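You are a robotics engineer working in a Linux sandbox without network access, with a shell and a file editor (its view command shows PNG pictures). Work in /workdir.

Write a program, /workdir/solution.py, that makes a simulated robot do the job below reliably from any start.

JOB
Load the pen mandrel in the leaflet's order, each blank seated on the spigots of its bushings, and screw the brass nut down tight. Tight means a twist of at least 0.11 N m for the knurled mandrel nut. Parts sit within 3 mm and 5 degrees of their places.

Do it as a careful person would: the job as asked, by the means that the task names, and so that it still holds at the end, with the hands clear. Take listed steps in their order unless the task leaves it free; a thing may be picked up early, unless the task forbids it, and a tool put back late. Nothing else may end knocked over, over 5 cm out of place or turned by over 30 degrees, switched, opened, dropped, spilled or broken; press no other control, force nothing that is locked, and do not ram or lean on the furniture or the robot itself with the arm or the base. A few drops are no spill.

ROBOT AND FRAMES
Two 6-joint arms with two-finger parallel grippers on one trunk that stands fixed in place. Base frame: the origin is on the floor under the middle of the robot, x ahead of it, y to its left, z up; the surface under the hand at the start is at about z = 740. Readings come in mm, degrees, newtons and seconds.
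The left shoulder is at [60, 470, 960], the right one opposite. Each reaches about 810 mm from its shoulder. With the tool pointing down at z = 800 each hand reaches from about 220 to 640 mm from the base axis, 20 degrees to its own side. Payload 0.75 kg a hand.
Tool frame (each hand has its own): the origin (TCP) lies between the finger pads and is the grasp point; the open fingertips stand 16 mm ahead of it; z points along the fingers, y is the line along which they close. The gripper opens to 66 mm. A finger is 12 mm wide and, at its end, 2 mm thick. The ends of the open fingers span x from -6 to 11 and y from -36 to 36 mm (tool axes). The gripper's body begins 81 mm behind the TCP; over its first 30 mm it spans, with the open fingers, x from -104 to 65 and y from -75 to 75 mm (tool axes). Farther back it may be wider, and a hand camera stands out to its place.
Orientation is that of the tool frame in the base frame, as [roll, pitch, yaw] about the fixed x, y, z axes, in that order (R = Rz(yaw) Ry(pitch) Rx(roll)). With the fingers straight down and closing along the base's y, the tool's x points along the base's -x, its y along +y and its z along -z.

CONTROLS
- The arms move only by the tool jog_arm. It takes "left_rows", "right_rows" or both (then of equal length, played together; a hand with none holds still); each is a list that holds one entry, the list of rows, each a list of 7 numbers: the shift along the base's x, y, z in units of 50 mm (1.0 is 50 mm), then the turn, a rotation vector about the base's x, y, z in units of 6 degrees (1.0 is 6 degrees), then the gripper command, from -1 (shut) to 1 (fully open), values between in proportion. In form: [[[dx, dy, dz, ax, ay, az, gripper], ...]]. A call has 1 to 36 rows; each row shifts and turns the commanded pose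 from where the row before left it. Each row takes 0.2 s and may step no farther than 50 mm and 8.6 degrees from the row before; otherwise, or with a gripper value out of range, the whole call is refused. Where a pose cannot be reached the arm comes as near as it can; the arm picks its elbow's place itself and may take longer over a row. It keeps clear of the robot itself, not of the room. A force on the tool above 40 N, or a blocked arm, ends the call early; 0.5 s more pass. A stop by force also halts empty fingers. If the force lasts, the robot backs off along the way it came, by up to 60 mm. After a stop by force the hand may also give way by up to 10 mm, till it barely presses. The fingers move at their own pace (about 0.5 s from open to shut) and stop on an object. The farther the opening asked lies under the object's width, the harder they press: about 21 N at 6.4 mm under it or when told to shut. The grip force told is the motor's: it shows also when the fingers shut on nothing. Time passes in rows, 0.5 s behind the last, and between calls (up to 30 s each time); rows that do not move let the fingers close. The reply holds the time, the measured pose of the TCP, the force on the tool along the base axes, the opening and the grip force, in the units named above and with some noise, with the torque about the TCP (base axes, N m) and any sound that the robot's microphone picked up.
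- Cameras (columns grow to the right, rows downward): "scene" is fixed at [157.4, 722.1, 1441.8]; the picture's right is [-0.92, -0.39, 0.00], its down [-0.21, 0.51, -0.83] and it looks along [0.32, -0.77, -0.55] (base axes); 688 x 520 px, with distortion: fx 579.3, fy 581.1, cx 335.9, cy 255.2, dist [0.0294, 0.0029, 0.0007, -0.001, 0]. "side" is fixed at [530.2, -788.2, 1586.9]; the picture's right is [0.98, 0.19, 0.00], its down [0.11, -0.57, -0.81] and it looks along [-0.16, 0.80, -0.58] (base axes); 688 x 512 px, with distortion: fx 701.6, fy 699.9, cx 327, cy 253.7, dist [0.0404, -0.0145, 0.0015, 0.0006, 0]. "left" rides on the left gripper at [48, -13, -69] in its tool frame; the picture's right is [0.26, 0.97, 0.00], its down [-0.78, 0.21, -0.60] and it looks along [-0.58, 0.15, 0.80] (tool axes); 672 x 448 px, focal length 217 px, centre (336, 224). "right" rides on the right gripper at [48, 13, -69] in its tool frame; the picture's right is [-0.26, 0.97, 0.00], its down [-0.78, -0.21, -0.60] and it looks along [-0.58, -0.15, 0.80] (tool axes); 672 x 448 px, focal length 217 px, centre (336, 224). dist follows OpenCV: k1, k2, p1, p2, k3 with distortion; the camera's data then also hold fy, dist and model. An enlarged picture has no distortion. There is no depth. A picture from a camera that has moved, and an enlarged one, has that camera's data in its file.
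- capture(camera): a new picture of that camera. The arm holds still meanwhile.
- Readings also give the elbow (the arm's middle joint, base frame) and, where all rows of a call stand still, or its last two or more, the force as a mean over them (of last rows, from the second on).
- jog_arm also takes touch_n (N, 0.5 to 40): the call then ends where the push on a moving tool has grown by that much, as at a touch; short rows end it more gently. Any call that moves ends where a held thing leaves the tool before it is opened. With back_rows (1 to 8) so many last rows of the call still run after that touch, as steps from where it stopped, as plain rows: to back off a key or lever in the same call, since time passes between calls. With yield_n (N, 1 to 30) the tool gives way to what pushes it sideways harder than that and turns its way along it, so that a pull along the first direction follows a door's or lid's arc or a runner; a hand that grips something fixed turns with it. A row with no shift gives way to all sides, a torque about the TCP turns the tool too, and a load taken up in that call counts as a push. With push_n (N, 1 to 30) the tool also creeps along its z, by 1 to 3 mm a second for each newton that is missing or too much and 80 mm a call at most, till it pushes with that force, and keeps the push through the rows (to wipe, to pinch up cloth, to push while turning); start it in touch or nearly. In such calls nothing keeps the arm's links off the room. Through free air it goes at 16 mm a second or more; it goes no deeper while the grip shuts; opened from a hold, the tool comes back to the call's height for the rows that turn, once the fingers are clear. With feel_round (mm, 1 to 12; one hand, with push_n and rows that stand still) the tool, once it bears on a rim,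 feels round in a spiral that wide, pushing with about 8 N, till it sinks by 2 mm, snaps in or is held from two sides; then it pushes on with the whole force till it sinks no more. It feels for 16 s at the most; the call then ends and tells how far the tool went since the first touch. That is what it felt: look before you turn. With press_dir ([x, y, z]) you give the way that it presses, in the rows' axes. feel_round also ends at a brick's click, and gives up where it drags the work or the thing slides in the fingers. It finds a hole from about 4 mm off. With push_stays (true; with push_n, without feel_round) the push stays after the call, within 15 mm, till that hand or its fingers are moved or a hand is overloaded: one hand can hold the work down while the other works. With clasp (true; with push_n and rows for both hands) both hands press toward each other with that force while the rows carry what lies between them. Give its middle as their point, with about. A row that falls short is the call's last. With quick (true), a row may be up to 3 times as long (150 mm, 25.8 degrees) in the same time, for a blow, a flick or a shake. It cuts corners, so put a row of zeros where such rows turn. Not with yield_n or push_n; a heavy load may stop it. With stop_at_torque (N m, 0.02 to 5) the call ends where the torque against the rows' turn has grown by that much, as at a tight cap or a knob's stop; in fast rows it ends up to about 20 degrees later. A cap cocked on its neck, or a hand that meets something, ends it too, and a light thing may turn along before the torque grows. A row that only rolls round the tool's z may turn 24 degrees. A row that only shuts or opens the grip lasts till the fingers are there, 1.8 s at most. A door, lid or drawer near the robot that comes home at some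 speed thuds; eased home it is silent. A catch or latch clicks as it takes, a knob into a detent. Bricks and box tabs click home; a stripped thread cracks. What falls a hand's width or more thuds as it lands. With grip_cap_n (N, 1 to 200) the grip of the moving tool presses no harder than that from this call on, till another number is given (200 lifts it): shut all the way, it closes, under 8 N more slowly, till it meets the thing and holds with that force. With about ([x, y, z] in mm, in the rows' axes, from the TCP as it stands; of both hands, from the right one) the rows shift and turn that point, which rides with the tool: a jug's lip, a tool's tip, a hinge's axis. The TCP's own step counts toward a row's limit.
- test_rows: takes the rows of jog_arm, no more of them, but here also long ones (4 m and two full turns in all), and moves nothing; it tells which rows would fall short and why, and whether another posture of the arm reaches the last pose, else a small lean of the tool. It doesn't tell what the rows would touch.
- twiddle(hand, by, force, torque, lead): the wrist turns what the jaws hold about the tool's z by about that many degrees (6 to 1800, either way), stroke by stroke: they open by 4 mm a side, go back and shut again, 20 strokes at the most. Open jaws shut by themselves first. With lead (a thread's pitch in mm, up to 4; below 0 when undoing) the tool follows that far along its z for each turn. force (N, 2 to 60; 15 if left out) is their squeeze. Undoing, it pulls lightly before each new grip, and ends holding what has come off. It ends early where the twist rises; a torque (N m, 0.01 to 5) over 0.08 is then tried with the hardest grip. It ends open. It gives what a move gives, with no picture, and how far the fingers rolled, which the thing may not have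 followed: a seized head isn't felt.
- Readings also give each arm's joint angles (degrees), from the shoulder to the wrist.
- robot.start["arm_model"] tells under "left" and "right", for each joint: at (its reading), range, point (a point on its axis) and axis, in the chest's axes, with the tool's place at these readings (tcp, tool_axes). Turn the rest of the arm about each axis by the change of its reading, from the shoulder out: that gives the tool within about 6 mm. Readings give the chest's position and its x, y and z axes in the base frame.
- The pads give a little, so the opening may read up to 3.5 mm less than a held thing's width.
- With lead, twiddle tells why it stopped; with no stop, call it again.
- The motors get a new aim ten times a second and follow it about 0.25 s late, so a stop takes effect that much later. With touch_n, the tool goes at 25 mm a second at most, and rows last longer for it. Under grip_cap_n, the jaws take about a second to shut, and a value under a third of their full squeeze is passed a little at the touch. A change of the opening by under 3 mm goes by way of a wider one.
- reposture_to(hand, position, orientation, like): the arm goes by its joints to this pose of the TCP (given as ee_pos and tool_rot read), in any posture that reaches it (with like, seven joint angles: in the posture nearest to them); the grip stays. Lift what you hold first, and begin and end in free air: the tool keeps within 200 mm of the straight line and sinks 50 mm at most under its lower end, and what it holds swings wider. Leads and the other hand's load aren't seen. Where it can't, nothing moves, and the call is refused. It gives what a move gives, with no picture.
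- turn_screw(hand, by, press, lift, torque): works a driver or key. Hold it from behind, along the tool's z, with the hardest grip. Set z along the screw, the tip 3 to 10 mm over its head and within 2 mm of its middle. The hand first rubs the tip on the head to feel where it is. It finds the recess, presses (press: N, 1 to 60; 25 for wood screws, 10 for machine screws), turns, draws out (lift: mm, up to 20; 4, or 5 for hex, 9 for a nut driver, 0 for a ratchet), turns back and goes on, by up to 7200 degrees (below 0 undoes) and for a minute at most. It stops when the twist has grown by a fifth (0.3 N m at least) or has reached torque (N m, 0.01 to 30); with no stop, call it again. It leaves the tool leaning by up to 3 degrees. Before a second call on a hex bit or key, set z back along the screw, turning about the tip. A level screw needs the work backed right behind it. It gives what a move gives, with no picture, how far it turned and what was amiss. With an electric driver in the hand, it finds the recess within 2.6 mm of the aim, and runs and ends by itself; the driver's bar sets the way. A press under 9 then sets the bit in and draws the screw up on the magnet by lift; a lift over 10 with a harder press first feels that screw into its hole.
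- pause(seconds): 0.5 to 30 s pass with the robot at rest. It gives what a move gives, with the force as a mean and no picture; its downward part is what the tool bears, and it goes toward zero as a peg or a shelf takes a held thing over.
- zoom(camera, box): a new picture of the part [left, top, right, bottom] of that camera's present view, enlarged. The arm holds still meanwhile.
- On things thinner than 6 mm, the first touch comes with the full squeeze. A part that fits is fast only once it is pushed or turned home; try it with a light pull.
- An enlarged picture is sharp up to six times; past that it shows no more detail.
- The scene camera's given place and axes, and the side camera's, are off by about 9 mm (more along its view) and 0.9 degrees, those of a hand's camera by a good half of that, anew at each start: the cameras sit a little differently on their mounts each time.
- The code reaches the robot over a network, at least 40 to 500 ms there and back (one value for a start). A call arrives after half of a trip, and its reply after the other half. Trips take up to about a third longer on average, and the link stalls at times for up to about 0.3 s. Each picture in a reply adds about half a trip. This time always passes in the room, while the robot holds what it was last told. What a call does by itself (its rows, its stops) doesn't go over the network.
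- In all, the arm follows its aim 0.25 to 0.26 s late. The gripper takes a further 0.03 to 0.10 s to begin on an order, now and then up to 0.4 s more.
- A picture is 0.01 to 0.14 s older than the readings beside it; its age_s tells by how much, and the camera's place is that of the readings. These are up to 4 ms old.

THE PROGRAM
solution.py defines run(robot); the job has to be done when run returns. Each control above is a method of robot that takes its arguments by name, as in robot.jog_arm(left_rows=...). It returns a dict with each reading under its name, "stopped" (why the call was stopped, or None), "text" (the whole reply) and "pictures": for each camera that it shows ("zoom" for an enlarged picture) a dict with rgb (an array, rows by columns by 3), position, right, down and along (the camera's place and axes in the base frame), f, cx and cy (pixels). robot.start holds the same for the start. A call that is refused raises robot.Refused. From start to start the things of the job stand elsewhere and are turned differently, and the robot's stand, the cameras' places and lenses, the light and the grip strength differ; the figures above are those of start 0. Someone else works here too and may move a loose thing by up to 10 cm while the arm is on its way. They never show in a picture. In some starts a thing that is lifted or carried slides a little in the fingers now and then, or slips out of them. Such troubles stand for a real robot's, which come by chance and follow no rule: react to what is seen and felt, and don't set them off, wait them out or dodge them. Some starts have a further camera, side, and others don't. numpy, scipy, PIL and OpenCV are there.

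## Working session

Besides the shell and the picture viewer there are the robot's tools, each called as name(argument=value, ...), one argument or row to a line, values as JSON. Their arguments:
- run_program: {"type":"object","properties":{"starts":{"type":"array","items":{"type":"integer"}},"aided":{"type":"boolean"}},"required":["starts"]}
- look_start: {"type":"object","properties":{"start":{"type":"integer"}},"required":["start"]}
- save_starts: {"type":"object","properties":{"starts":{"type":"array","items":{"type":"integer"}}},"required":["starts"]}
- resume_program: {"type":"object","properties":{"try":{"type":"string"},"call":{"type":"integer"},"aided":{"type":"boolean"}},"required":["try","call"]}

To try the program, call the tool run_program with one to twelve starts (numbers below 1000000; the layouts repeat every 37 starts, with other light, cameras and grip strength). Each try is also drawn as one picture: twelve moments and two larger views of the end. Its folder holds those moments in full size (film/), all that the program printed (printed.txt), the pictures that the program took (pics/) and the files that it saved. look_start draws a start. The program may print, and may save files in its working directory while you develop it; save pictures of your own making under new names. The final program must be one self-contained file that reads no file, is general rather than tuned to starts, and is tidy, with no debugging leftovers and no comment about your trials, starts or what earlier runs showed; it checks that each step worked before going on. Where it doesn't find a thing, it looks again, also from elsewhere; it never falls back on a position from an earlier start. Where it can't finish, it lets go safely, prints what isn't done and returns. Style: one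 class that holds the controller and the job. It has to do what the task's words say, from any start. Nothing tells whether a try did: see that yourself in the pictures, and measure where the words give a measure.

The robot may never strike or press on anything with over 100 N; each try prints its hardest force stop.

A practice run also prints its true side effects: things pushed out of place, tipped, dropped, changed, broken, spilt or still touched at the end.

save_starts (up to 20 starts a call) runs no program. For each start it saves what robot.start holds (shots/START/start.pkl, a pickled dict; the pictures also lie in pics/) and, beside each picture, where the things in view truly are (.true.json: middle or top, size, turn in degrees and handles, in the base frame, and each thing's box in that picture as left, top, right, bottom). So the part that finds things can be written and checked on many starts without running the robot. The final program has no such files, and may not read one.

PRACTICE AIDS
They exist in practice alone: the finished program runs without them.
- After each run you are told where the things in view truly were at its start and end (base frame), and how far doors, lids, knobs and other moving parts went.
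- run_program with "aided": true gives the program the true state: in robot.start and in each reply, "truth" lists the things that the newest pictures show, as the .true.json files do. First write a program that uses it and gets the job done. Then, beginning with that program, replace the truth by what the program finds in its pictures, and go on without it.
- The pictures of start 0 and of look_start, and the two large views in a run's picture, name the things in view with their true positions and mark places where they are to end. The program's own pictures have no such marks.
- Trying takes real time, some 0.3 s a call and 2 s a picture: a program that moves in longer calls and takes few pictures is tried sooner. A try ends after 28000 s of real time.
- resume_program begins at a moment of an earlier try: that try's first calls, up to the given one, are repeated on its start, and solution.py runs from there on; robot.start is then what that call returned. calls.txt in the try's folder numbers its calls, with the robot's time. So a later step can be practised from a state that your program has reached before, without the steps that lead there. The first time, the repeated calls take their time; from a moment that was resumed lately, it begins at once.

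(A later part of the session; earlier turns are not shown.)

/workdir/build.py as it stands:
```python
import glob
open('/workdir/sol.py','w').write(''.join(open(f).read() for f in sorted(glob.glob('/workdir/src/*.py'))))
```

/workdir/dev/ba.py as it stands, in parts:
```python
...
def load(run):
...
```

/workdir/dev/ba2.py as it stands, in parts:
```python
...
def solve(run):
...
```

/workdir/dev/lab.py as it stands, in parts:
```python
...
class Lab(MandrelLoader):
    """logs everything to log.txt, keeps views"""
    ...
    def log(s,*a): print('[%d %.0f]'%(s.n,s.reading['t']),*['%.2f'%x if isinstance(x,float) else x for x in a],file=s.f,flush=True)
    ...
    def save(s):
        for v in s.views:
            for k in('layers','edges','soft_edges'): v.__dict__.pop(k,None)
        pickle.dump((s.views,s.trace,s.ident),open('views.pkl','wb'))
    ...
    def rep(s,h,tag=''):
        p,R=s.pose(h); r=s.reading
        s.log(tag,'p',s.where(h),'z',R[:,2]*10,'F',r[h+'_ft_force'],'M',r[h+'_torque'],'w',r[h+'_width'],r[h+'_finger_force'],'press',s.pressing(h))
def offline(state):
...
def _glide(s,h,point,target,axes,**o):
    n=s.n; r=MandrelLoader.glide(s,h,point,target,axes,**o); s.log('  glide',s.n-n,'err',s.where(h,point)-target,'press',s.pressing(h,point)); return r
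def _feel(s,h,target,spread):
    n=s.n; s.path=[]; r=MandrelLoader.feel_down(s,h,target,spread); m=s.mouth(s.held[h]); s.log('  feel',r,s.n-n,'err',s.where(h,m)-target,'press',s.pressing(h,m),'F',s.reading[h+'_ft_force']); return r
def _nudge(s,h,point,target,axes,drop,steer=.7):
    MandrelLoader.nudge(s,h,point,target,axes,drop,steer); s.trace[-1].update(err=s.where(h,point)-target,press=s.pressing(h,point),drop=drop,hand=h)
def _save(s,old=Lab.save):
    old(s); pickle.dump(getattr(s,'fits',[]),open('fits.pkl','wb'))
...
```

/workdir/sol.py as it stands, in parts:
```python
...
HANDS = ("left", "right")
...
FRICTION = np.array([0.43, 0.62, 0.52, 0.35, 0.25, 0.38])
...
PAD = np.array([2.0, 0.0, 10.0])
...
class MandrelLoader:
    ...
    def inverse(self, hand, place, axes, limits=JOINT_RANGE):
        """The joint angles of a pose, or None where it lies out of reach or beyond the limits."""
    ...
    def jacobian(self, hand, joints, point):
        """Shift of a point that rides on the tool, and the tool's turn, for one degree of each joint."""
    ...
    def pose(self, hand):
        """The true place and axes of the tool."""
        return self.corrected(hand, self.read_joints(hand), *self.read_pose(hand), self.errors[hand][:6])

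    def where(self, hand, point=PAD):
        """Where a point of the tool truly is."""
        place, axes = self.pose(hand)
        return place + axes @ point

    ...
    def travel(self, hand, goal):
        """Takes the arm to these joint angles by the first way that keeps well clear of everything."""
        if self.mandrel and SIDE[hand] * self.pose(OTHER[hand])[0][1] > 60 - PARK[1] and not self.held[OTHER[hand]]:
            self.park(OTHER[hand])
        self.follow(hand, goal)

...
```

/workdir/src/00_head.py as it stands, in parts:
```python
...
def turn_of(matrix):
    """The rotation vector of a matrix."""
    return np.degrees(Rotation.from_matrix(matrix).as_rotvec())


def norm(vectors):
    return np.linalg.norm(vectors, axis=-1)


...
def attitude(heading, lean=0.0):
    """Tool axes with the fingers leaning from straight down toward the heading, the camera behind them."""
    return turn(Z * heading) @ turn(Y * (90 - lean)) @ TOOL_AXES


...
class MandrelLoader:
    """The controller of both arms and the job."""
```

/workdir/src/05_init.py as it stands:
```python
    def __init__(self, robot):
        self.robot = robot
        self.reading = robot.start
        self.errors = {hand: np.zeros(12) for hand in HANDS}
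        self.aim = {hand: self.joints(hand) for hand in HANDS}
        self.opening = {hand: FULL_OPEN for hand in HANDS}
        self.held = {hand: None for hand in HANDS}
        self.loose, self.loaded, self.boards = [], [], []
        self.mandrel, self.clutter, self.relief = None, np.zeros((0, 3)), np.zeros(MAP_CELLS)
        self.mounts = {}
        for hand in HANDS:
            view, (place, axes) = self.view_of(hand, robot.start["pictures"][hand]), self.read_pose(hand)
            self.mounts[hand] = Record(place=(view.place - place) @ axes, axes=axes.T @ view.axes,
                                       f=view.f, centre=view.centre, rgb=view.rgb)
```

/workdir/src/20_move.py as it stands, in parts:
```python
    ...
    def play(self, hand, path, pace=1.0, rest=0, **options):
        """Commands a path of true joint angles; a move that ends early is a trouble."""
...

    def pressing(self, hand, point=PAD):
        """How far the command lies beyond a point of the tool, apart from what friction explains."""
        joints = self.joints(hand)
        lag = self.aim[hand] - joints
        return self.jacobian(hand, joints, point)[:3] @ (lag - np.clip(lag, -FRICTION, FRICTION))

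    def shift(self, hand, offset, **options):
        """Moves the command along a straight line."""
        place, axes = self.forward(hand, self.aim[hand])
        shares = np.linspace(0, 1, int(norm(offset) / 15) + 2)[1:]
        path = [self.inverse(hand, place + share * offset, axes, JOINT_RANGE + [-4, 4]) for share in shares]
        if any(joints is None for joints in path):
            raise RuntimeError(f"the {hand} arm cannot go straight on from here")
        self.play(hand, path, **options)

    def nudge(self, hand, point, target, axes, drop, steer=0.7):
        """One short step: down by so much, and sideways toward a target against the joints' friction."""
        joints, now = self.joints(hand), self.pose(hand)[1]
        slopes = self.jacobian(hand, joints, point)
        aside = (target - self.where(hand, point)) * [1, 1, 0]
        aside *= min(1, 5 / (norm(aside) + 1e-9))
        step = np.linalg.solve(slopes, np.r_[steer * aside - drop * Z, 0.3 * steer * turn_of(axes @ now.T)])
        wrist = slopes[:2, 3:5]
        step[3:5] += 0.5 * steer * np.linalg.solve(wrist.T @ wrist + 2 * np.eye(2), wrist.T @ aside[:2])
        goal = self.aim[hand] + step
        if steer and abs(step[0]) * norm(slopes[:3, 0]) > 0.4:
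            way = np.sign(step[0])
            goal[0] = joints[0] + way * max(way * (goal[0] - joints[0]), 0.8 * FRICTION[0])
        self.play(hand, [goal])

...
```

resume_program(
  try="018_start12",
  call=77,
)

```text
start 12: the program ran to its end; ended at 181 s after 33 calls; force stops 0; side effects: pm spacer0 is still touched; picture: runs/021_start12/film.png
truly, at the start (base frame, mm): black spacer middle [237.0, 337.0, 747.0], turned 49.0 degrees; end bushing middle [440.0, 340.0, 749.0], turned 84.0 degrees; purple pen blank middle [420.0, 39.0, 766.0], turned -43.0 degrees; middle bushing middle [344.0, 54.0, 752.0], turned -23.0 degrees; yellow pen blank middle [328.0, 208.0, 762.0], turned 137.0 degrees; end bushing middle [407.0, -30.0, 767.0], turned -90.0 degrees; black spacer middle [346.0, -78.0, 747.0], turned -5.0 degrees; nylon washer middle [311.0, -30.0, 768.0], turned -90.0 degrees; knurled mandrel nut middle [403.0, -112.0, 748.0], turned -109.0 degrees; maple peg middle [273.0, -203.0, 784.0], turned -90.0 degrees; maple peg middle [328.0, -203.0, 784.0], turned -90.0 degrees; maple peg middle [383.0, -203.0, 784.0], turned -90.0 degrees; right peg board middle [383.0, -30.0, 760.0], turned -90.0 degrees; left peg board middle [383.0, 270.0, 760.0], turned -90.0 degrees; maple peg middle [273.0, -257.0, 784.0], turned -90.0 degrees; maple peg middle [328.0, -257.0, 784.0], turned -90.0 degrees
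truly, at the end (base frame, mm): black spacer middle [235.0, 336.0, 796.0], turned 49.0 degrees; end bushing middle [440.0, 340.0, 749.0], turned 84.0 degrees; purple pen blank middle [420.0, 39.0, 766.0], turned -43.0 degrees; middle bushing middle [344.0, 54.0, 752.0], turned -23.0 degrees; yellow pen blank middle [328.0, 208.0, 762.0], turned 137.0 degrees; end bushing middle [407.0, -30.0, 767.0], turned -90.0 degrees; black spacer middle [346.0, -78.0, 747.0], turned -5.0 degrees; nylon washer middle [311.0, -30.0, 768.0], turned -90.0 degrees; knurled mandrel nut middle [403.0, -112.0, 748.0], turned -109.0 degrees; left peg board middle [383.0, 270.0, 760.0], turned -90.0 degrees; amber pressure plate middle [263.0, 540.0, 745.0], turned -90.0 degrees; star knob middle [383.0, 485.0, 753.0], turned -90.0 degrees; star knob middle [463.0, 485.0, 753.0], turned -90.0 degrees; mug tree post middle [363.0, -580.0, 862.0], turned -90.0 degrees; mug tree foot middle [348.0, -400.0, 751.0], turned -90.0 degrees; maple peg middle [273.0, -257.0, 784.0], turned -90.0 degrees
```

```bash
cd /workdir; cat runs/021_start12/log.txt | cut -c1-150 | head -70
```

```text
[77 148] PLAN spacer left 240 30
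[79 156]   fit refit 1 sc 0.84 sz0.1 d [0.4 0.  0.4] tilt0.3 tool [32.3 -5.2 62.9]
[90 166]   glide 11 err [-2.9  0.1  0. ] press [-0.7 -0.3 -1. ]
[91 166]   fit refit 2 sc 0.84 sz-0.0 d [ 0.1  0.1 -0. ] tilt0.3 tool [13.8  2.7 27.4]
[98 173]   glide 7 err [ 2.8 -0.4 -0. ] press [-1.6 -0.  -1.4]
[106 180]   glide 7 err [-1.  -0.2 -0.3] press [-0.8 -0.9  0.1]
[107 181] checkpoint held0
[107 181] TROUBLE the spacer cannot be put on the rod as it is held
```

```bash
cd /workdir; cat > dev/tr.py <<'E'
from lab import *
V,T,_=pickle.load(open('/workdir/runs/%s/views.pkl'%sys.argv[1],'rb')); a,b=int(sys.argv[2]),int(sys.argv[3]); last=None
for t in T:
    if 'hand' in t and a<=t['n']<=b:
        aim,q,p,F,M,w=t[t['hand']]
        print(t['n'],'e',t['err'],'pr',t['press'],'lag',((aim-q)*100).astype(int),'dq',((q-last)*100).astype(int) if last is not None else q.round(),*(['F',np.round(F).astype(int)] if len(sys.argv)>4 else [])); last=q
E
cd dev; python3 tr.py 021_start12 80 106 | cut -c1-130
```

```text
80 e [ 0.2  0.2 37. ] pr [ 0.3 -0.4 -0.7] lag [-53  75  51 -51 -48  44] dq [-10.   7. 145. -41.  48. 143.]
81 e [-0.5  1.2 31.5] pr [-0.8 -0.9 -0.2] lag [-71  67  15 -26   6   4] dq [  -1   82   54  -80 -152  109]
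82 e [-0.7  0.5 26.8] pr [-0.8 -0.9  0. ] lag [-69  63   0 -24  29  19] dq [ -32   95   15  -79 -113   53]
83 e [-1.1 -0.9 23.8] pr [-0.4 -0.1 -0.4] lag [-47  75   6 -38  -8  66] dq [-36  83 -10 -54 -45  40]
84 e [ 0.7 -0.1 18.9] pr [-0.1  0.  -0.1] lag [ 9 64 -6 19 21 -7] dq [  25  104    9 -103 -118  175]
85 e [ 0.9 -0.2 15.8] pr [-0.6  0.1 -0.7] lag [ 0 80 -3 34 14  2] dq [  2  72   7 -75 -65  86]
86 e [-0.6  0.8 11.4] pr [0. 0. 0.] lag [ -6  60  11 -12  -4  37] dq [ -2 109  -4  -9 -49  62]
87 e [0.5 0.6 7.5] pr [-0.3  0.1 -0.3] lag [-38  71   0   7   9 -19] dq [   3   86    6 -109  -91  153]
88 e [1.1 0.7 3.7] pr [-0.8 -0.6 -0.4] lag [-63  73   1  21  15 -31] dq [  8  93   0 -97 -73 107]
89 e [-1.3  0.7  1.6] pr [-2.4 -0.7 -1.3] lag [-72 102 -39  39  34 -33] dq [-11  28  48 -72 -56  63]
90 e [-2.9  0.1  0. ] pr [-0.7 -0.3 -1. ] lag [-56  94 -60  20  23 -27] dq [-28  46  -5   1  -5   1]
92 e [-2.  -0.4 15.7] pr [-0.7  0.1 -1.4] lag [-44 102 -59 -20 -27  42] dq [ -6  80 -43  -8  -6  -7]
93 e [-0.2  0.1 11.6] pr [-0.1  0.  -0.8] lag [-38  88 -62 -11  -6  15] dq [  3  94 -22 -62 -82 110]
94 e [-0.3  0.2  8.6] pr [-0.   0.  -0.8] lag [-39  88 -62 -23 -10  23] dq [ -1  74  -3 -58 -46  85]
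95 e [0.5 0.  5.9] pr [-0.9  0.2 -1.1] lag [-42  94 -54 -34 -18  58] dq [  0  69 -15 -64 -40  57]
96 e [ 1.2 -0.1  3.6] pr [-1.1 -0.  -1.6] lag [-46 105 -38 -55 -31  90] dq [  2  60 -13 -51 -32  73]
97 e [1.4 0.  1. ] pr [-1.6 -0.  -1.5] lag [-49 104 -29 -40 -14  51] dq [  0  58   3 -77 -54 134]
98 e [ 2.8 -0.4 -0. ] pr [-1.6 -0.  -1.4] lag [-51 100  -3 -19   3  43] dq [ -2  24 -11 -47 -27  50]
100 e [ -0.7   1.1 -23.1] pr [-0.8 -1.1  0. ] lag [-79  25 -26 -19  21   0] dq [ 22 -31  37  90  29 -75]
101 e [ -1.3   0.3 -19.2] pr [-0.6 -1.2  0.1] lag [-75  18 -27 -47   6  32] dq [ -18  -93    6   81   67 -137]
102 e [ -0.1  -0.8 -16.2] pr [-0.7 -1.   0. ] lag [-73 -14 -27  17  14 -41] dq [  0 -66   0   4  39 -25]
103 e [  2.4   2.1 -12.6] pr [-0.  0. -0.] lag [-35 -21  -9  -5  17 -41] dq [ 69 -98  -4 121  45 -98]
104 e [ 3.2  1.7 -8.5] pr [-1.3 -1.4  0.3] lag [-76 -23  11 -13  44 -14] dq [  -1 -109   13   43   41 -122]
105 e [ 0.1 -0.5 -3.9] pr [-2.2 -1.4  0.6] lag [-76 -14  -8  51  66 -75] dq [ -39 -122   60  -14   54  -26]
106 e [-1.  -0.2 -0.3] pr [-0.8 -0.9  0.1] lag [-68   3  -6  13  31 -47] dq [  -7  -88   -2  126   80 -110]
```

```bash
cd /workdir; python3 - <<'E'
s=open('src/20_move.py').read()
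i=s.index('    def pressing('); j=s.index('    def shift(')
s=s[:i]+s[j:]
i=s.index('    def nudge(')
s=s[:i]+'''    def nudge(self, hand, point, target, axes, care=1.0):
        """One short step of a point of the tool to a target, made against the joints' friction.

        A big joint jumps when it breaks loose, so the more care is asked, the more the wrist does in its stead.
        """
        joints, creep = self.joints(hand), self.creep[hand]
        weights = np.array([2.0, 2.0, 1.0, 1.0, 1.0, 0.5])
        slopes = self.jacobian(hand, joints, point) * weights[:, None]
        miss = np.r_[target - self.where(hand, point), turn_of(axes @ self.pose(hand)[1].T)] * weights
        options = []
        for used in product((False, True), repeat=3):
            columns = slopes * np.r_[used, 1, 1, 1]
            step = np.linalg.solve(columns.T @ columns + 0.3 * np.eye(6), columns.T @ miss)
            jumps = np.where(step * creep.moved > 0.02, 0.08, 0.22)[:3] * used * norm(slopes.T)[:3]
            options.append((np.sum((miss - slopes @ step) ** 2) + care * np.sum(jumps ** 2), step))
        step = min(options, key=lambda option: option[0])[1]
        way = np.sign(step) * (np.abs(step) > 0.07)
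        creep.extra *= way == creep.way
        resting = np.clip(self.aim[hand] - joints, -0.4 * FRICTION, 0.4 * FRICTION)
        self.play(hand, [joints + np.where(way == 0, resting, step + way * (FRICTION + creep.extra))])
        after = self.joints(hand)
        creep.moved, creep.way = after - joints, way
        going = creep.moved * way > np.maximum(0.1, 0.5 * np.abs(step))
        self.aim[hand] = self.aim[hand] + going * 0.6 * (after + way * FRICTION - self.aim[hand])
        creep.extra = ~going * np.minimum(creep.extra + 0.3 * FRICTION, 0.9 * FRICTION)

    def glide(self, hand, point, target, axes, step=3.0, within=0.7):
        """Takes a point of the tool up or down to a target in short steps. Returns how far short it was stopped."""
        way, stalled = np.sign(target[2] - self.where(hand, point)[2]), 0
        for _ in range(int(abs(target[2] - self.where(hand, point)[2]) / step) + 9):
            place = self.where(hand, point)
            miss = target - place
            if way * miss[2] < max(within, 1) and norm(miss[:2]) < within or stalled > 3:
                break
            aside = miss[:2] * min(1, 6 / norm(miss[:2]))
            rise = np.clip(miss[2] if abs(miss[2]) < 2 else 0.7 * miss[2], -step, step)
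            self.nudge(hand, point, place + np.r_[aside, rise], axes, 1.0 if abs(miss[2]) < 2.5 * step else 0.1)
            stalled = (stalled + 1) * (way * miss[2] > 1.5 and way * (self.where(hand, point) - place)[2] < 0.4)
        return way * (target[2] - self.where(hand, point)[2])

'''
open('src/20_move.py','w').write(s)
s=open('src/05_init.py').read()
s=s.replace("        self.held = ","        self.creep = {hand: Record(moved=np.zeros(6), way=np.zeros(6), extra=np.zeros(6)) for hand in HANDS}\n        self.held = ")
open('src/05_init.py','w').write(s)
s=open('dev/lab.py').read()
s=s.replace(",'press',s.pressing(h,point))",",'tilt%.1f'%norm(turn_of(axes@s.pose(h)[1].T)))").replace(",'press',s.pressing(h,m)","").replace(",'press',s.pressing(h))",")")
i=s.index('def _nudge'); j=s.index('def _save')
s=s[:i]+'''def _nudge(s,h,point,target,axes,*a,**k):
    p0=s.where(h,point); MandrelLoader.nudge(s,h,point,target,axes,*a,**k); c=s.creep[h]
    s.trace[-1].update(err=s.where(h,point)-target,asked=target-p0,hand=h,way=c.way.copy(),pos=s.where(h,point),tilt=turn_of(axes@s.pose(h)[1].T))
'''+s[j:]
open('dev/lab.py','w').write(s)
E
python3 build.py; cat > dev/tr.py <<'E'
from lab import *
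V,T,_=pickle.load(open('/workdir/runs/%s/views.pkl'%sys.argv[1],'rb')); a,b=int(sys.argv[2]),int(sys.argv[3]); last=None
I=lambda x:' '.join('%d'%v for v in np.round(x))
for t in T:
    if 'hand' in t and a<=t['n']<=b:
        aim,q,p,F,M,w=t[t['hand']]
        print(t['n'],'ask',I(t['asked']*10),'| e',I(t['err']*10),'|',''.join('-0+'[int(x)+1] for x in t['way']),'lag',I((aim-q)*100),'| dq',I((q-last)*100) if last is not None else I(q),*(['| F',I(F),'z%.1f'%t['pos'][2]] if len(sys.argv)>4 else [])); last=q
E
cat > solution.py <<'E'
import sys; sys.path.insert(0,'/workdir/dev')
from lab import *
def run(robot):
    m=Lab(robot,'/workdir/runs/018_start12/state_survey.pkl')
    try:
        for h,p,hd,ln in [('left',(260,300,800),-100,20),('left',(500,200,810),-20,35),('left',(330,-60,830),-50,30),('left',(440,160,950),-30,35),('left',(480,100,950),-20,60),('left',(380,170,950),-30,0),('right',(440,-60,950),40,35),('right',(480,-130,800),10,35)]:
            p=np.array(p,float); R=attitude(hd,ln)
            m.travel(h,m.inverse(h,p+45*Z-R@PAD,R)); n=m.n
            m.glide(h,PAD,p+[2,-2,14],R,step=4); m.glide(h,PAD,p+[1,-1,0],R); m.glide(h,PAD,p+[1,-1,-6],R,step=2)
            m.log(n,' '.join('%.1f'%norm(t['err'][:2]) for t in m.trace if t['n']>n))
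    except RuntimeError as e: m.log('TROUBLE',e)
    finally: m.save()
E
```

```text
(no output)
```

resume_program(
  try="018_start12",
  call=77,
)

```text
start 12: the program ran to its end; ended at 371 s after 222 calls; force stops 0; side effects: none; picture: runs/022_start12/film.png
truly, at the start (base frame, mm): black spacer middle [237.0, 337.0, 747.0], turned 49.0 degrees; end bushing middle [440.0, 340.0, 749.0], turned 84.0 degrees; purple pen blank middle [420.0, 39.0, 766.0], turned -43.0 degrees; middle bushing middle [344.0, 54.0, 752.0], turned -23.0 degrees; yellow pen blank middle [328.0, 208.0, 762.0], turned 137.0 degrees; end bushing middle [407.0, -30.0, 767.0], turned -90.0 degrees; black spacer middle [346.0, -78.0, 747.0], turned -5.0 degrees; nylon washer middle [311.0, -30.0, 768.0], turned -90.0 degrees; knurled mandrel nut middle [403.0, -112.0, 748.0], turned -109.0 degrees; maple peg middle [273.0, -203.0, 784.0], turned -90.0 degrees; maple peg middle [328.0, -203.0, 784.0], turned -90.0 degrees; maple peg middle [383.0, -203.0, 784.0], turned -90.0 degrees; right peg board middle [383.0, -30.0, 760.0], turned -90.0 degrees; left peg board middle [383.0, 270.0, 760.0], turned -90.0 degrees; maple peg middle [273.0, -257.0, 784.0], turned -90.0 degrees; maple peg middle [328.0, -257.0, 784.0], turned -90.0 degrees
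truly, at the end (base frame, mm): black spacer middle [237.0, 337.0, 747.0], turned 49.0 degrees; end bushing middle [440.0, 340.0, 749.0], turned 84.0 degrees; purple pen blank middle [420.0, 39.0, 766.0], turned -43.0 degrees; middle bushing middle [344.0, 54.0, 752.0], turned -23.0 degrees; yellow pen blank middle [328.0, 208.0, 762.0], turned 137.0 degrees; end bushing middle [407.0, -30.0, 767.0], turned -90.0 degrees; black spacer middle [346.0, -78.0, 747.0], turned -5.0 degrees; nylon washer middle [311.0, -30.0, 768.0], turned -90.0 degrees; knurled mandrel nut middle [403.0, -112.0, 748.0], turned -109.0 degrees; maple peg middle [383.0, -203.0, 784.0], turned -90.0 degrees; right peg board middle [383.0, -30.0, 760.0], turned -90.0 degrees; maple peg middle [383.0, -257.0, 784.0], turned -90.0 degrees; maple peg middle [328.0, -203.0, 784.0], turned -90.0 degrees; dowel board middle [328.0, -230.0, 749.0], turned -90.0 degrees; maple peg middle [328.0, -257.0, 784.0], turned -90.0 degrees; maple peg middle [273.0, -203.0, 784.0], turned -90.0 degrees
```

```bash
cd /workdir; cat runs/022_start12/log.txt | cut -c1-150 | head -40
```

```text
[96 169]   glide 18 err [ 0.4  0.2 -0.1] tilt0.8
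[105 176]   glide 9 err [ 0.5  0.  -1.4] tilt0.5
[113 183]   glide 8 err [0.5 0.4 0.1] tilt1.1
[113 183] 78 2.1 1.1 2.2 0.4 1.4 0.2 0.9 1.1 1.3 1.5 0.2 0.4 1.6 1.1 0.9 3.1 1.2 0.5 1.6 1.2 0.8 1.3 0.9 1.1 1.1 1.9 0.5 0.8 1.0 1.3 0.8 1.6 2.1 1.0 0
[118 193]   glide 4 err [-0.6 -0.3  0.2] tilt1.2
[131 204]   glide 13 err [-1.2 -0.8  0.4] tilt2.0
[138 210]   glide 7 err [-1.4 -0.4  2.5] tilt2.3
[138 210] 114 1.9 1.1 1.3 0.7 1.1 0.6 0.7 1.1 1.1 1.1 1.0 1.2 0.4 1.1 1.0 1.0 1.5 4.6 2.3 1.8 1.8 1.7 1.5 1.4
[148 223]   glide 9 err [0.3 0.2 0.2] tilt0.8
[153 228]   glide 5 err [-0.5  0.4  0.5] tilt0.6
[159 233]   glide 6 err [-0.   0.4 -0.9] tilt0.5
[159 233] 139 1.2 0.3 1.9 0.3 0.7 1.8 1.9 1.5 0.4 1.2 1.5 1.0 1.5 0.7 0.5 0.5 1.0 1.0 1.0 0.4
[176 251]   glide 16 err [1.1 1.4 0.1] tilt1.6
[181 256]   glide 5 err [0.4 0.  1. ] tilt0.7
[184 258]   glide 3 err [-0.5  0.5  0.1] tilt0.9
[184 258] 160 0.4 0.4 0.8 2.4 0.7 1.0 0.4 0.3 0.7 0.3 0.8 0.7 0.8 1.8 2.0 1.8 2.3 0.4 1.1 0.6 0.4 1.0 1.4 0.7
[195 270]   glide 10 err [0.2 0.1 0.6] tilt1.8
[200 275]   glide 5 err [ 0.1  0.3 -0.5] tilt2.4
[206 280]   glide 6 err [-0.2  0.5 -0.9] tilt2.8
[206 280] 185 0.7 0.6 0.6 1.0 0.3 0.8 1.2 1.3 0.4 0.2 1.8 0.7 1.1 0.5 0.3 1.3 0.3 2.2 2.5 1.0 0.6
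[220 296]   glide 13 err [0.2 0.6 0.3] tilt0.8
[233 307]   glide 13 err [-0.4  1.  -0.1] tilt0.8
[240 313]   glide 7 err [-0.2 -0.3  0.1] tilt0.9
[240 313] 207 0.4 1.8 1.8 2.0 0.9 0.7 0.6 1.0 0.7 0.9 1.0 1.1 0.6 1.1 0.9 1.4 0.5 0.4 1.3 1.8 0.9 2.9 1.9 1.8 1.0 1.1 2.1 1.7 1.4 1.0 2.0 1.2 0.4
[252 331]   glide 10 err [ 0.4 -0.1  0.1] tilt0.5
[256 334]   glide 4 err [ 0.3 -0.6 -0.4] tilt0.6
[259 337]   glide 3 err [-0.5 -0.4 -0.4] tilt0.4
[259 337] 242 1.2 0.5 0.6 1.0 0.4 1.1 0.8 1.2 1.4 0.4 1.1 2.6 1.6 0.7 0.7 1.2 0.6
[274 352]   glide 14 err [-0.4 -0.1 -0.4] tilt0.6
[287 363]   glide 13 err [-1.4 -0.6 -3.3] tilt1.6
[296 371]   glide 9 err [ 0.2 -0.6 -0.6] tilt3.2
[296 371] 260 1.6 0.3 1.5 0.3 0.2 0.5 0.2 1.1 1.8 0.7 1.1 1.5 1.0 0.4 1.6 1.3 0.2 1.2 2.1 2.1 1.5 2.1 1.2 1.4 1.5 1.2 1.5 0.6 2.0 1.0 0.9 1.7 0.8 0.8 
```

```bash
cd /workdir; wc -l src/*.py; cat build.py; cat src/00_head.py src/05_init.py src/10_arm.py
```

```text
  143 src/00_head.py
   16 src/05_init.py
   68 src/10_arm.py
   95 src/20_move.py
  106 src/30_calib.py
  124 src/40_fit.py
   85 src/50_map.py
  104 src/60_room.py
  129 src/70_stock.py
  106 src/75_plan.py
  120 src/80_handle.py
 1096 total
import glob
open('/workdir/sol.py','w').write(''.join(open(f).read() for f in sorted(glob.glob('/workdir/src/*.py'))))
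"""Loads the pen mandrel in the leaflet's order and screws the brass nut down tight.

Lengths are in millimetres and angles in degrees. The hand cameras survey the table and calibrate the arms; each
part is found by fitting its outline to enlarged pictures, threaded on the rod by sight and checked in its seat.
"""
from itertools import product
from types import SimpleNamespace as Record

import cv2
import numpy as np
from scipy import ndimage, optimize
from scipy.spatial.transform import Rotation

HANDS = ("left", "right")
SIDE = {"left": 1, "right": -1}
OTHER = {"left": "right", "right": "left"}
X, Y, Z = UPRIGHT = np.eye(3)

# The arm: upper arm with its offset, forearm, wrist to TCP; the joints' working ranges and friction bands.
UPPER, FOREARM, HAND = np.array([59.55, 0.0, 300.0]), 300.0, 199.7
TOOL_AXES = np.array([[0.0, 0, 1], [0, 1, 0], [-1, 0, 0]])
JOINT_RANGE = np.array([[-120, 120], [-90, 66], [22, 168], [-165, 165], [15, 119], [-165, 165]])
FRICTION = np.array([0.43, 0.62, 0.52, 0.35, 0.25, 0.38])

# The gripper in its tool frame: a finger as planes (y counted outward from its pad), the body as boxes.
FULL_OPEN = 66.0
PAD = np.array([2.0, 0.0, 10.0])
FINGER = np.array([[0, -1, -0.06, -1.0], [0, 0.94, 0.34, 7.5], [0, 1, 0, 26], [-0.92, 0, 0.4, 9.2],
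                   [0.94, 0, 0.34, 12.5], [1, 0, 0, 31], [0, 0, 1, 16], [0, 0, -1, 75]])
BODY = np.array([[[-24, -78, -100], [20, 78, -72]], [[-38, -45, -160], [32, 45, -85]],
                 [[-104, -23, -145], [-35, 23, -93]], [[20, -27, -112], [66, 27, -68]]])
CORNERS = np.array([corner for box in BODY for corner in product(*box.T)])
STAND = np.array([167.0, 0.0, 985.0])  # the hands stay ahead of this x or above this z

# The table, the map of it, and the poses (x, y, z, heading, lean) from which the left hand surveys it.
TABLE = 740.0
MAP_CORNER, MAP_CELLS, CELL = np.array([150.0, -480.0]), (320, 480), 2.0
SURVEY = [(300, 340, 1030, 20, -10), (450, 330, 1020, -50, 0), (460, 200, 1020, 10, 10), (380, 170, 1010, -115, 0),
          (270, 220, 1060, 0, 30), (240, 90, 1010, 10, -5), (370, 40, 1015, -10, 15), (300, -20, 1010, -105, 20),
          (320, 150, 1010, -50, -15)]
PARK = (260, 460, 1110, 0, 0)

# The mandrel and the peg boards, with heights over the table.
PLATE, BOARD, PEGS = (70, 90, 8), (200, 60, 18), (-72, -24, 24, 72)
COLLAR_TOP, PEG_TOP, ROD_LENGTH, ROD_RADIUS, PITCH = 28.0, 40.0, 173.0, 3.03, 1.0


def turn(vector):
    """The matrix of a rotation vector."""
    return cv2.Rodrigues(np.radians(np.asarray(vector, float)))[0]


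def turn_of(matrix):
    """The rotation vector of a matrix."""
    return np.degrees(Rotation.from_matrix(matrix).as_rotvec())


def norm(vectors):
    return np.linalg.norm(vectors, axis=-1)


def unit(vectors):
    return vectors / np.maximum(norm(vectors), 1e-9)[..., None]


def angle(a, b):
    return np.degrees(np.arctan2(norm(np.cross(a, b)), np.sum(a * b, -1)))


def swing(a, b):
    """The shortest rotation that takes one direction to another."""
    return turn(unit(np.cross(a, b)) * angle(a, b))


def level(heading):
    """The level unit vector with this heading."""
    return np.array([np.cos(np.radians(heading)), np.sin(np.radians(heading)), 0.0])


def heading_of(vector):
    return np.degrees(np.arctan2(vector[1], vector[0]))


def attitude(heading, lean=0.0):
    """Tool axes with the fingers leaning from straight down toward the heading, the camera behind them."""
    return turn(Z * heading) @ turn(Y * (90 - lean)) @ TOOL_AXES


def solid(profile, bore=0.0, square=False, **facts):
    """A round or square solid with this profile of (radius, height) pairs, and the points of its edges."""
    profile = np.array(profile, float)
    low, high = profile[[0, -1], 1]
    mouths = [(bore + 0.5, low), (bore, low + 0.5), (bore, high - 0.5), (bore + 0.5, high)] if bore else []
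    points, tangents = [], []
    for radius, height in mouths + ([] if square else list(profile)):
        spokes = np.array([level(heading) for heading in np.linspace(0, 360, int(radius * 6) + 8, endpoint=False)])
        points.append(radius * spokes + height * Z)
        tangents.append(np.cross(Z, spokes))
    if square:
        corners = np.array([[-1, 1, 0], [1, 1, 0], [1, 1, 0], [-1, 1, 0]]) * profile[0, 0]
        corners[:, 2] = low, low, high, high
        for quarter, a, b in ((turn(Z * 90 * n), *corners[i:i + 2]) for n in range(4) for i in range(3)):
            points.append(np.linspace(a, b, int(norm(b - a)))[1:-1] @ quarter)
            tangents.append(np.tile(unit(b - a) @ quarter, (len(points[-1]), 1)))
    walls = [(r0, z0, z1) for (r0, z0), (r1, z1) in zip(profile, profile[1:]) if r0 == r1 and not square]
    return Record(profile=profile, bore=bore, square=square, walls=walls, low=low, high=high,
                  radius=profile[:, 0].max(), points=np.vstack(points), tangents=np.vstack(tangents), **facts)


# Each part: its colour, the stretch of its axis that is gripped, and the stretch that counts in the stack.
SHAPES = {
    "spacer": solid([(7.15, -7), (7.5, -6.65), (7.5, 6.65), (7.15, 7)], 3.3,
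                    colour="grey", grip=(-7, 7), stack=(-7, 7), sided=False),
    "end bushing": solid([(7.4, -9), (7.8, -8.6), (7.8, 1.6), (7.4, 2), (4.8, 2), (4.8, 7.5), (4.2, 9)], 3.3,
                         colour="grey", grip=(-9, 2), stack=(-9, 2), sided=True),
    "middle bushing": solid([(4.2, -12.5), (4.8, -11), (4.8, -5.5), (7.4, -5.5), (7.8, -5.1), (7.8, 5.1), (7.4, 5.5),
                             (4.8, 5.5), (4.8, 11), (4.2, 12.5)], 3.3,
                            colour="grey", grip=(-5.5, 5.5), stack=(-5.5, 5.5), sided=False),
    "purple blank": solid([(9.95, -26), (9.95, 26)], 5.2, True,
                          colour="purple", grip=(-26, 26), stack=(-26, 26), sided=False),
    "yellow blank": solid([(9.95, -22), (9.95, 22)], 5.2, True,
                          colour="yellow", grip=(-22, 22), stack=(-22, 22), sided=False),
    "washer": solid([(10.1, -2.5), (10.5, -2.1), (10.5, 2.1), (10.1, 2.5)], 3.3,
                    colour="grey", grip=(-2.5, 2.5), stack=(-2.5, 2.5), sided=False),
    "nut": solid([(7, -8), (7, -3), (11.9, -3), (11.9, 7.2), (11.4, 8)], 2.9,
                 colour="yellow", grip=(-3, 8), stack=(-8, 8), sided=True),
}
SIZE_GIVE = 0.015
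ROD_END = solid([(ROD_RADIUS, -45), (ROD_RADIUS, -12), (ROD_RADIUS, -1.5), (2, 0)])
ROD_FOOT = solid([(17, -20), (17, -9), (9, -9), (9, -0.4), (8.6, 0), (ROD_RADIUS, 0), (ROD_RADIUS, 40)])

UPTURNED_BUSHING = solid(SHAPES["end bushing"].profile[::-1] * [1, -1], 3.3, grip=(-2, 9), stack=(-2, 9), sided=True)

# The leaflet's order from the collar up, each part shaped as it stands there.
ORDER = [(kind, SHAPES[kind]) for kind in ("spacer", "end bushing", "purple blank", "middle bushing", "yellow blank")]
ORDER += [("end bushing", UPTURNED_BUSHING)] + [(kind, SHAPES[kind]) for kind in ("spacer", "washer", "nut")]
LEANS = (-80, -70, -60, -52, -30, -15, 0, 8, 15, 22, 30, 35, 40, 52, 60, 70, 80)
APPROACH, HOVER = 50.0, 42.0


class MandrelLoader:
    """The controller of both arms and the job."""

    def __init__(self, robot):
        self.robot = robot
        self.reading = robot.start
        self.errors = {hand: np.zeros(12) for hand in HANDS}
        self.aim = {hand: self.joints(hand) for hand in HANDS}
        self.opening = {hand: FULL_OPEN for hand in HANDS}
        self.creep = {hand: Record(moved=np.zeros(6), way=np.zeros(6), extra=np.zeros(6)) for hand in HANDS}
        self.held = {hand: None for hand in HANDS}
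        self.loose, self.loaded, self.boards = [], [], []
        self.mandrel, self.clutter, self.relief = None, np.zeros((0, 3)), np.zeros(MAP_CELLS)
        self.mounts = {}
        for hand in HANDS:
            view, (place, axes) = self.view_of(hand, robot.start["pictures"][hand]), self.read_pose(hand)
            self.mounts[hand] = Record(place=(view.place - place) @ axes, axes=axes.T @ view.axes,
                                       f=view.f, centre=view.centre, rgb=view.rgb)

    # ---------------------------------------------------------------- kinematics

    @staticmethod
    def shoulder(hand):
        return np.array([60.0, 470.0 * SIDE[hand], 960.0])

    def forward(self, hand, joints):
        """Place and axes of the tool for six joint angles (counted alike for both arms)."""
        base = turn(Z * joints[0])
        forearm = base @ turn(Y * (joints[1] + joints[2] - 90))
        wrist = self.shoulder(hand) + base @ turn(Y * joints[1]) @ UPPER + FOREARM * forearm[:, 0]
        axes = forearm @ turn(X * joints[3]) @ turn(Y * joints[4]) @ turn(X * joints[5]) @ TOOL_AXES
        return wrist + HAND * axes[:, 2], axes

    def inverse(self, hand, place, axes, limits=JOINT_RANGE):
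        """The joint angles of a pose, or None where it lies out of reach or beyond the limits."""
        wrist = place - HAND * axes[:, 2] - self.shoulder(hand)
        upper, bend = norm(UPPER), np.arctan2(UPPER[0], UPPER[2])
        cosine = (wrist @ wrist - upper ** 2 - FOREARM ** 2) / (2 * upper * FOREARM)
        if abs(cosine) > 1:
            return None
        elbow = np.arccos(cosine)
        lift = np.arctan2(norm(wrist[:2]), wrist[2]) - np.arctan2(FOREARM * np.sin(elbow), upper + FOREARM * cosine)
        arm = np.array([heading_of(wrist), np.degrees(lift - bend), np.degrees(elbow + bend)])
        m = (turn(Z * arm[0]) @ turn(Y * (arm[1] + arm[2] - 90))).T @ axes @ TOOL_AXES.T
        joints = np.r_[arm, np.degrees([np.arctan2(m[1, 0], -m[2, 0]), np.arccos(np.clip(m[0, 0], -1, 1)),
                                        np.arctan2(m[0, 1], m[0, 2])])]
        return joints if ((joints >= limits[:, 0]) & (joints <= limits[:, 1])).all() else None

    def jacobian(self, hand, joints, point):
        """Shift of a point that rides on the tool, and the tool's turn, for one degree of each joint."""
        place, axes = self.forward(hand, joints)
        columns = []
        for step in np.eye(6) * 0.01:
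            p, r = self.forward(hand, joints + step)
            columns.append(np.r_[p - place + (r - axes) @ point, turn_of(r @ axes.T)] / 0.01)
        return np.array(columns).T

    def read_joints(self, hand):
        joints = np.delete(self.reading[hand + "_joint angles"], 2)
        return joints * [-SIDE[hand], 1, 1, -SIDE[hand], 1, -SIDE[hand]]

    def read_pose(self, hand):
        axes = Rotation.from_euler("xyz", self.reading[hand + "_tool_rot"], degrees=True).as_matrix()
        return np.array(self.reading[hand + "_ee_pos"]), axes

    def corrected(self, hand, joints, place, axes, offsets):
        """Where a frame that is read to ride on the hand truly is, given the joints' offsets."""
        read_place, read_axes = self.forward(hand, joints)
        true_place, true_axes = self.forward(hand, joints + offsets)
        change = true_axes @ read_axes.T
        return true_place + change @ (place - read_place), change @ axes

    def pose(self, hand):
        """The true place and axes of the tool."""
        return self.corrected(hand, self.read_joints(hand), *self.read_pose(hand), self.errors[hand][:6])

    def where(self, hand, point=PAD):
        """Where a point of the tool truly is."""
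        place, axes = self.pose(hand)
        return place + axes @ point

    def joints(self, hand):
        """The true joint angles."""
        rough = self.read_joints(hand) + self.errors[hand][:6]
        fine = self.inverse(hand, *self.pose(hand), JOINT_RANGE + [-15, 15])
        return rough if fine is None or np.abs(fine - rough).max() > 0.5 else fine
```

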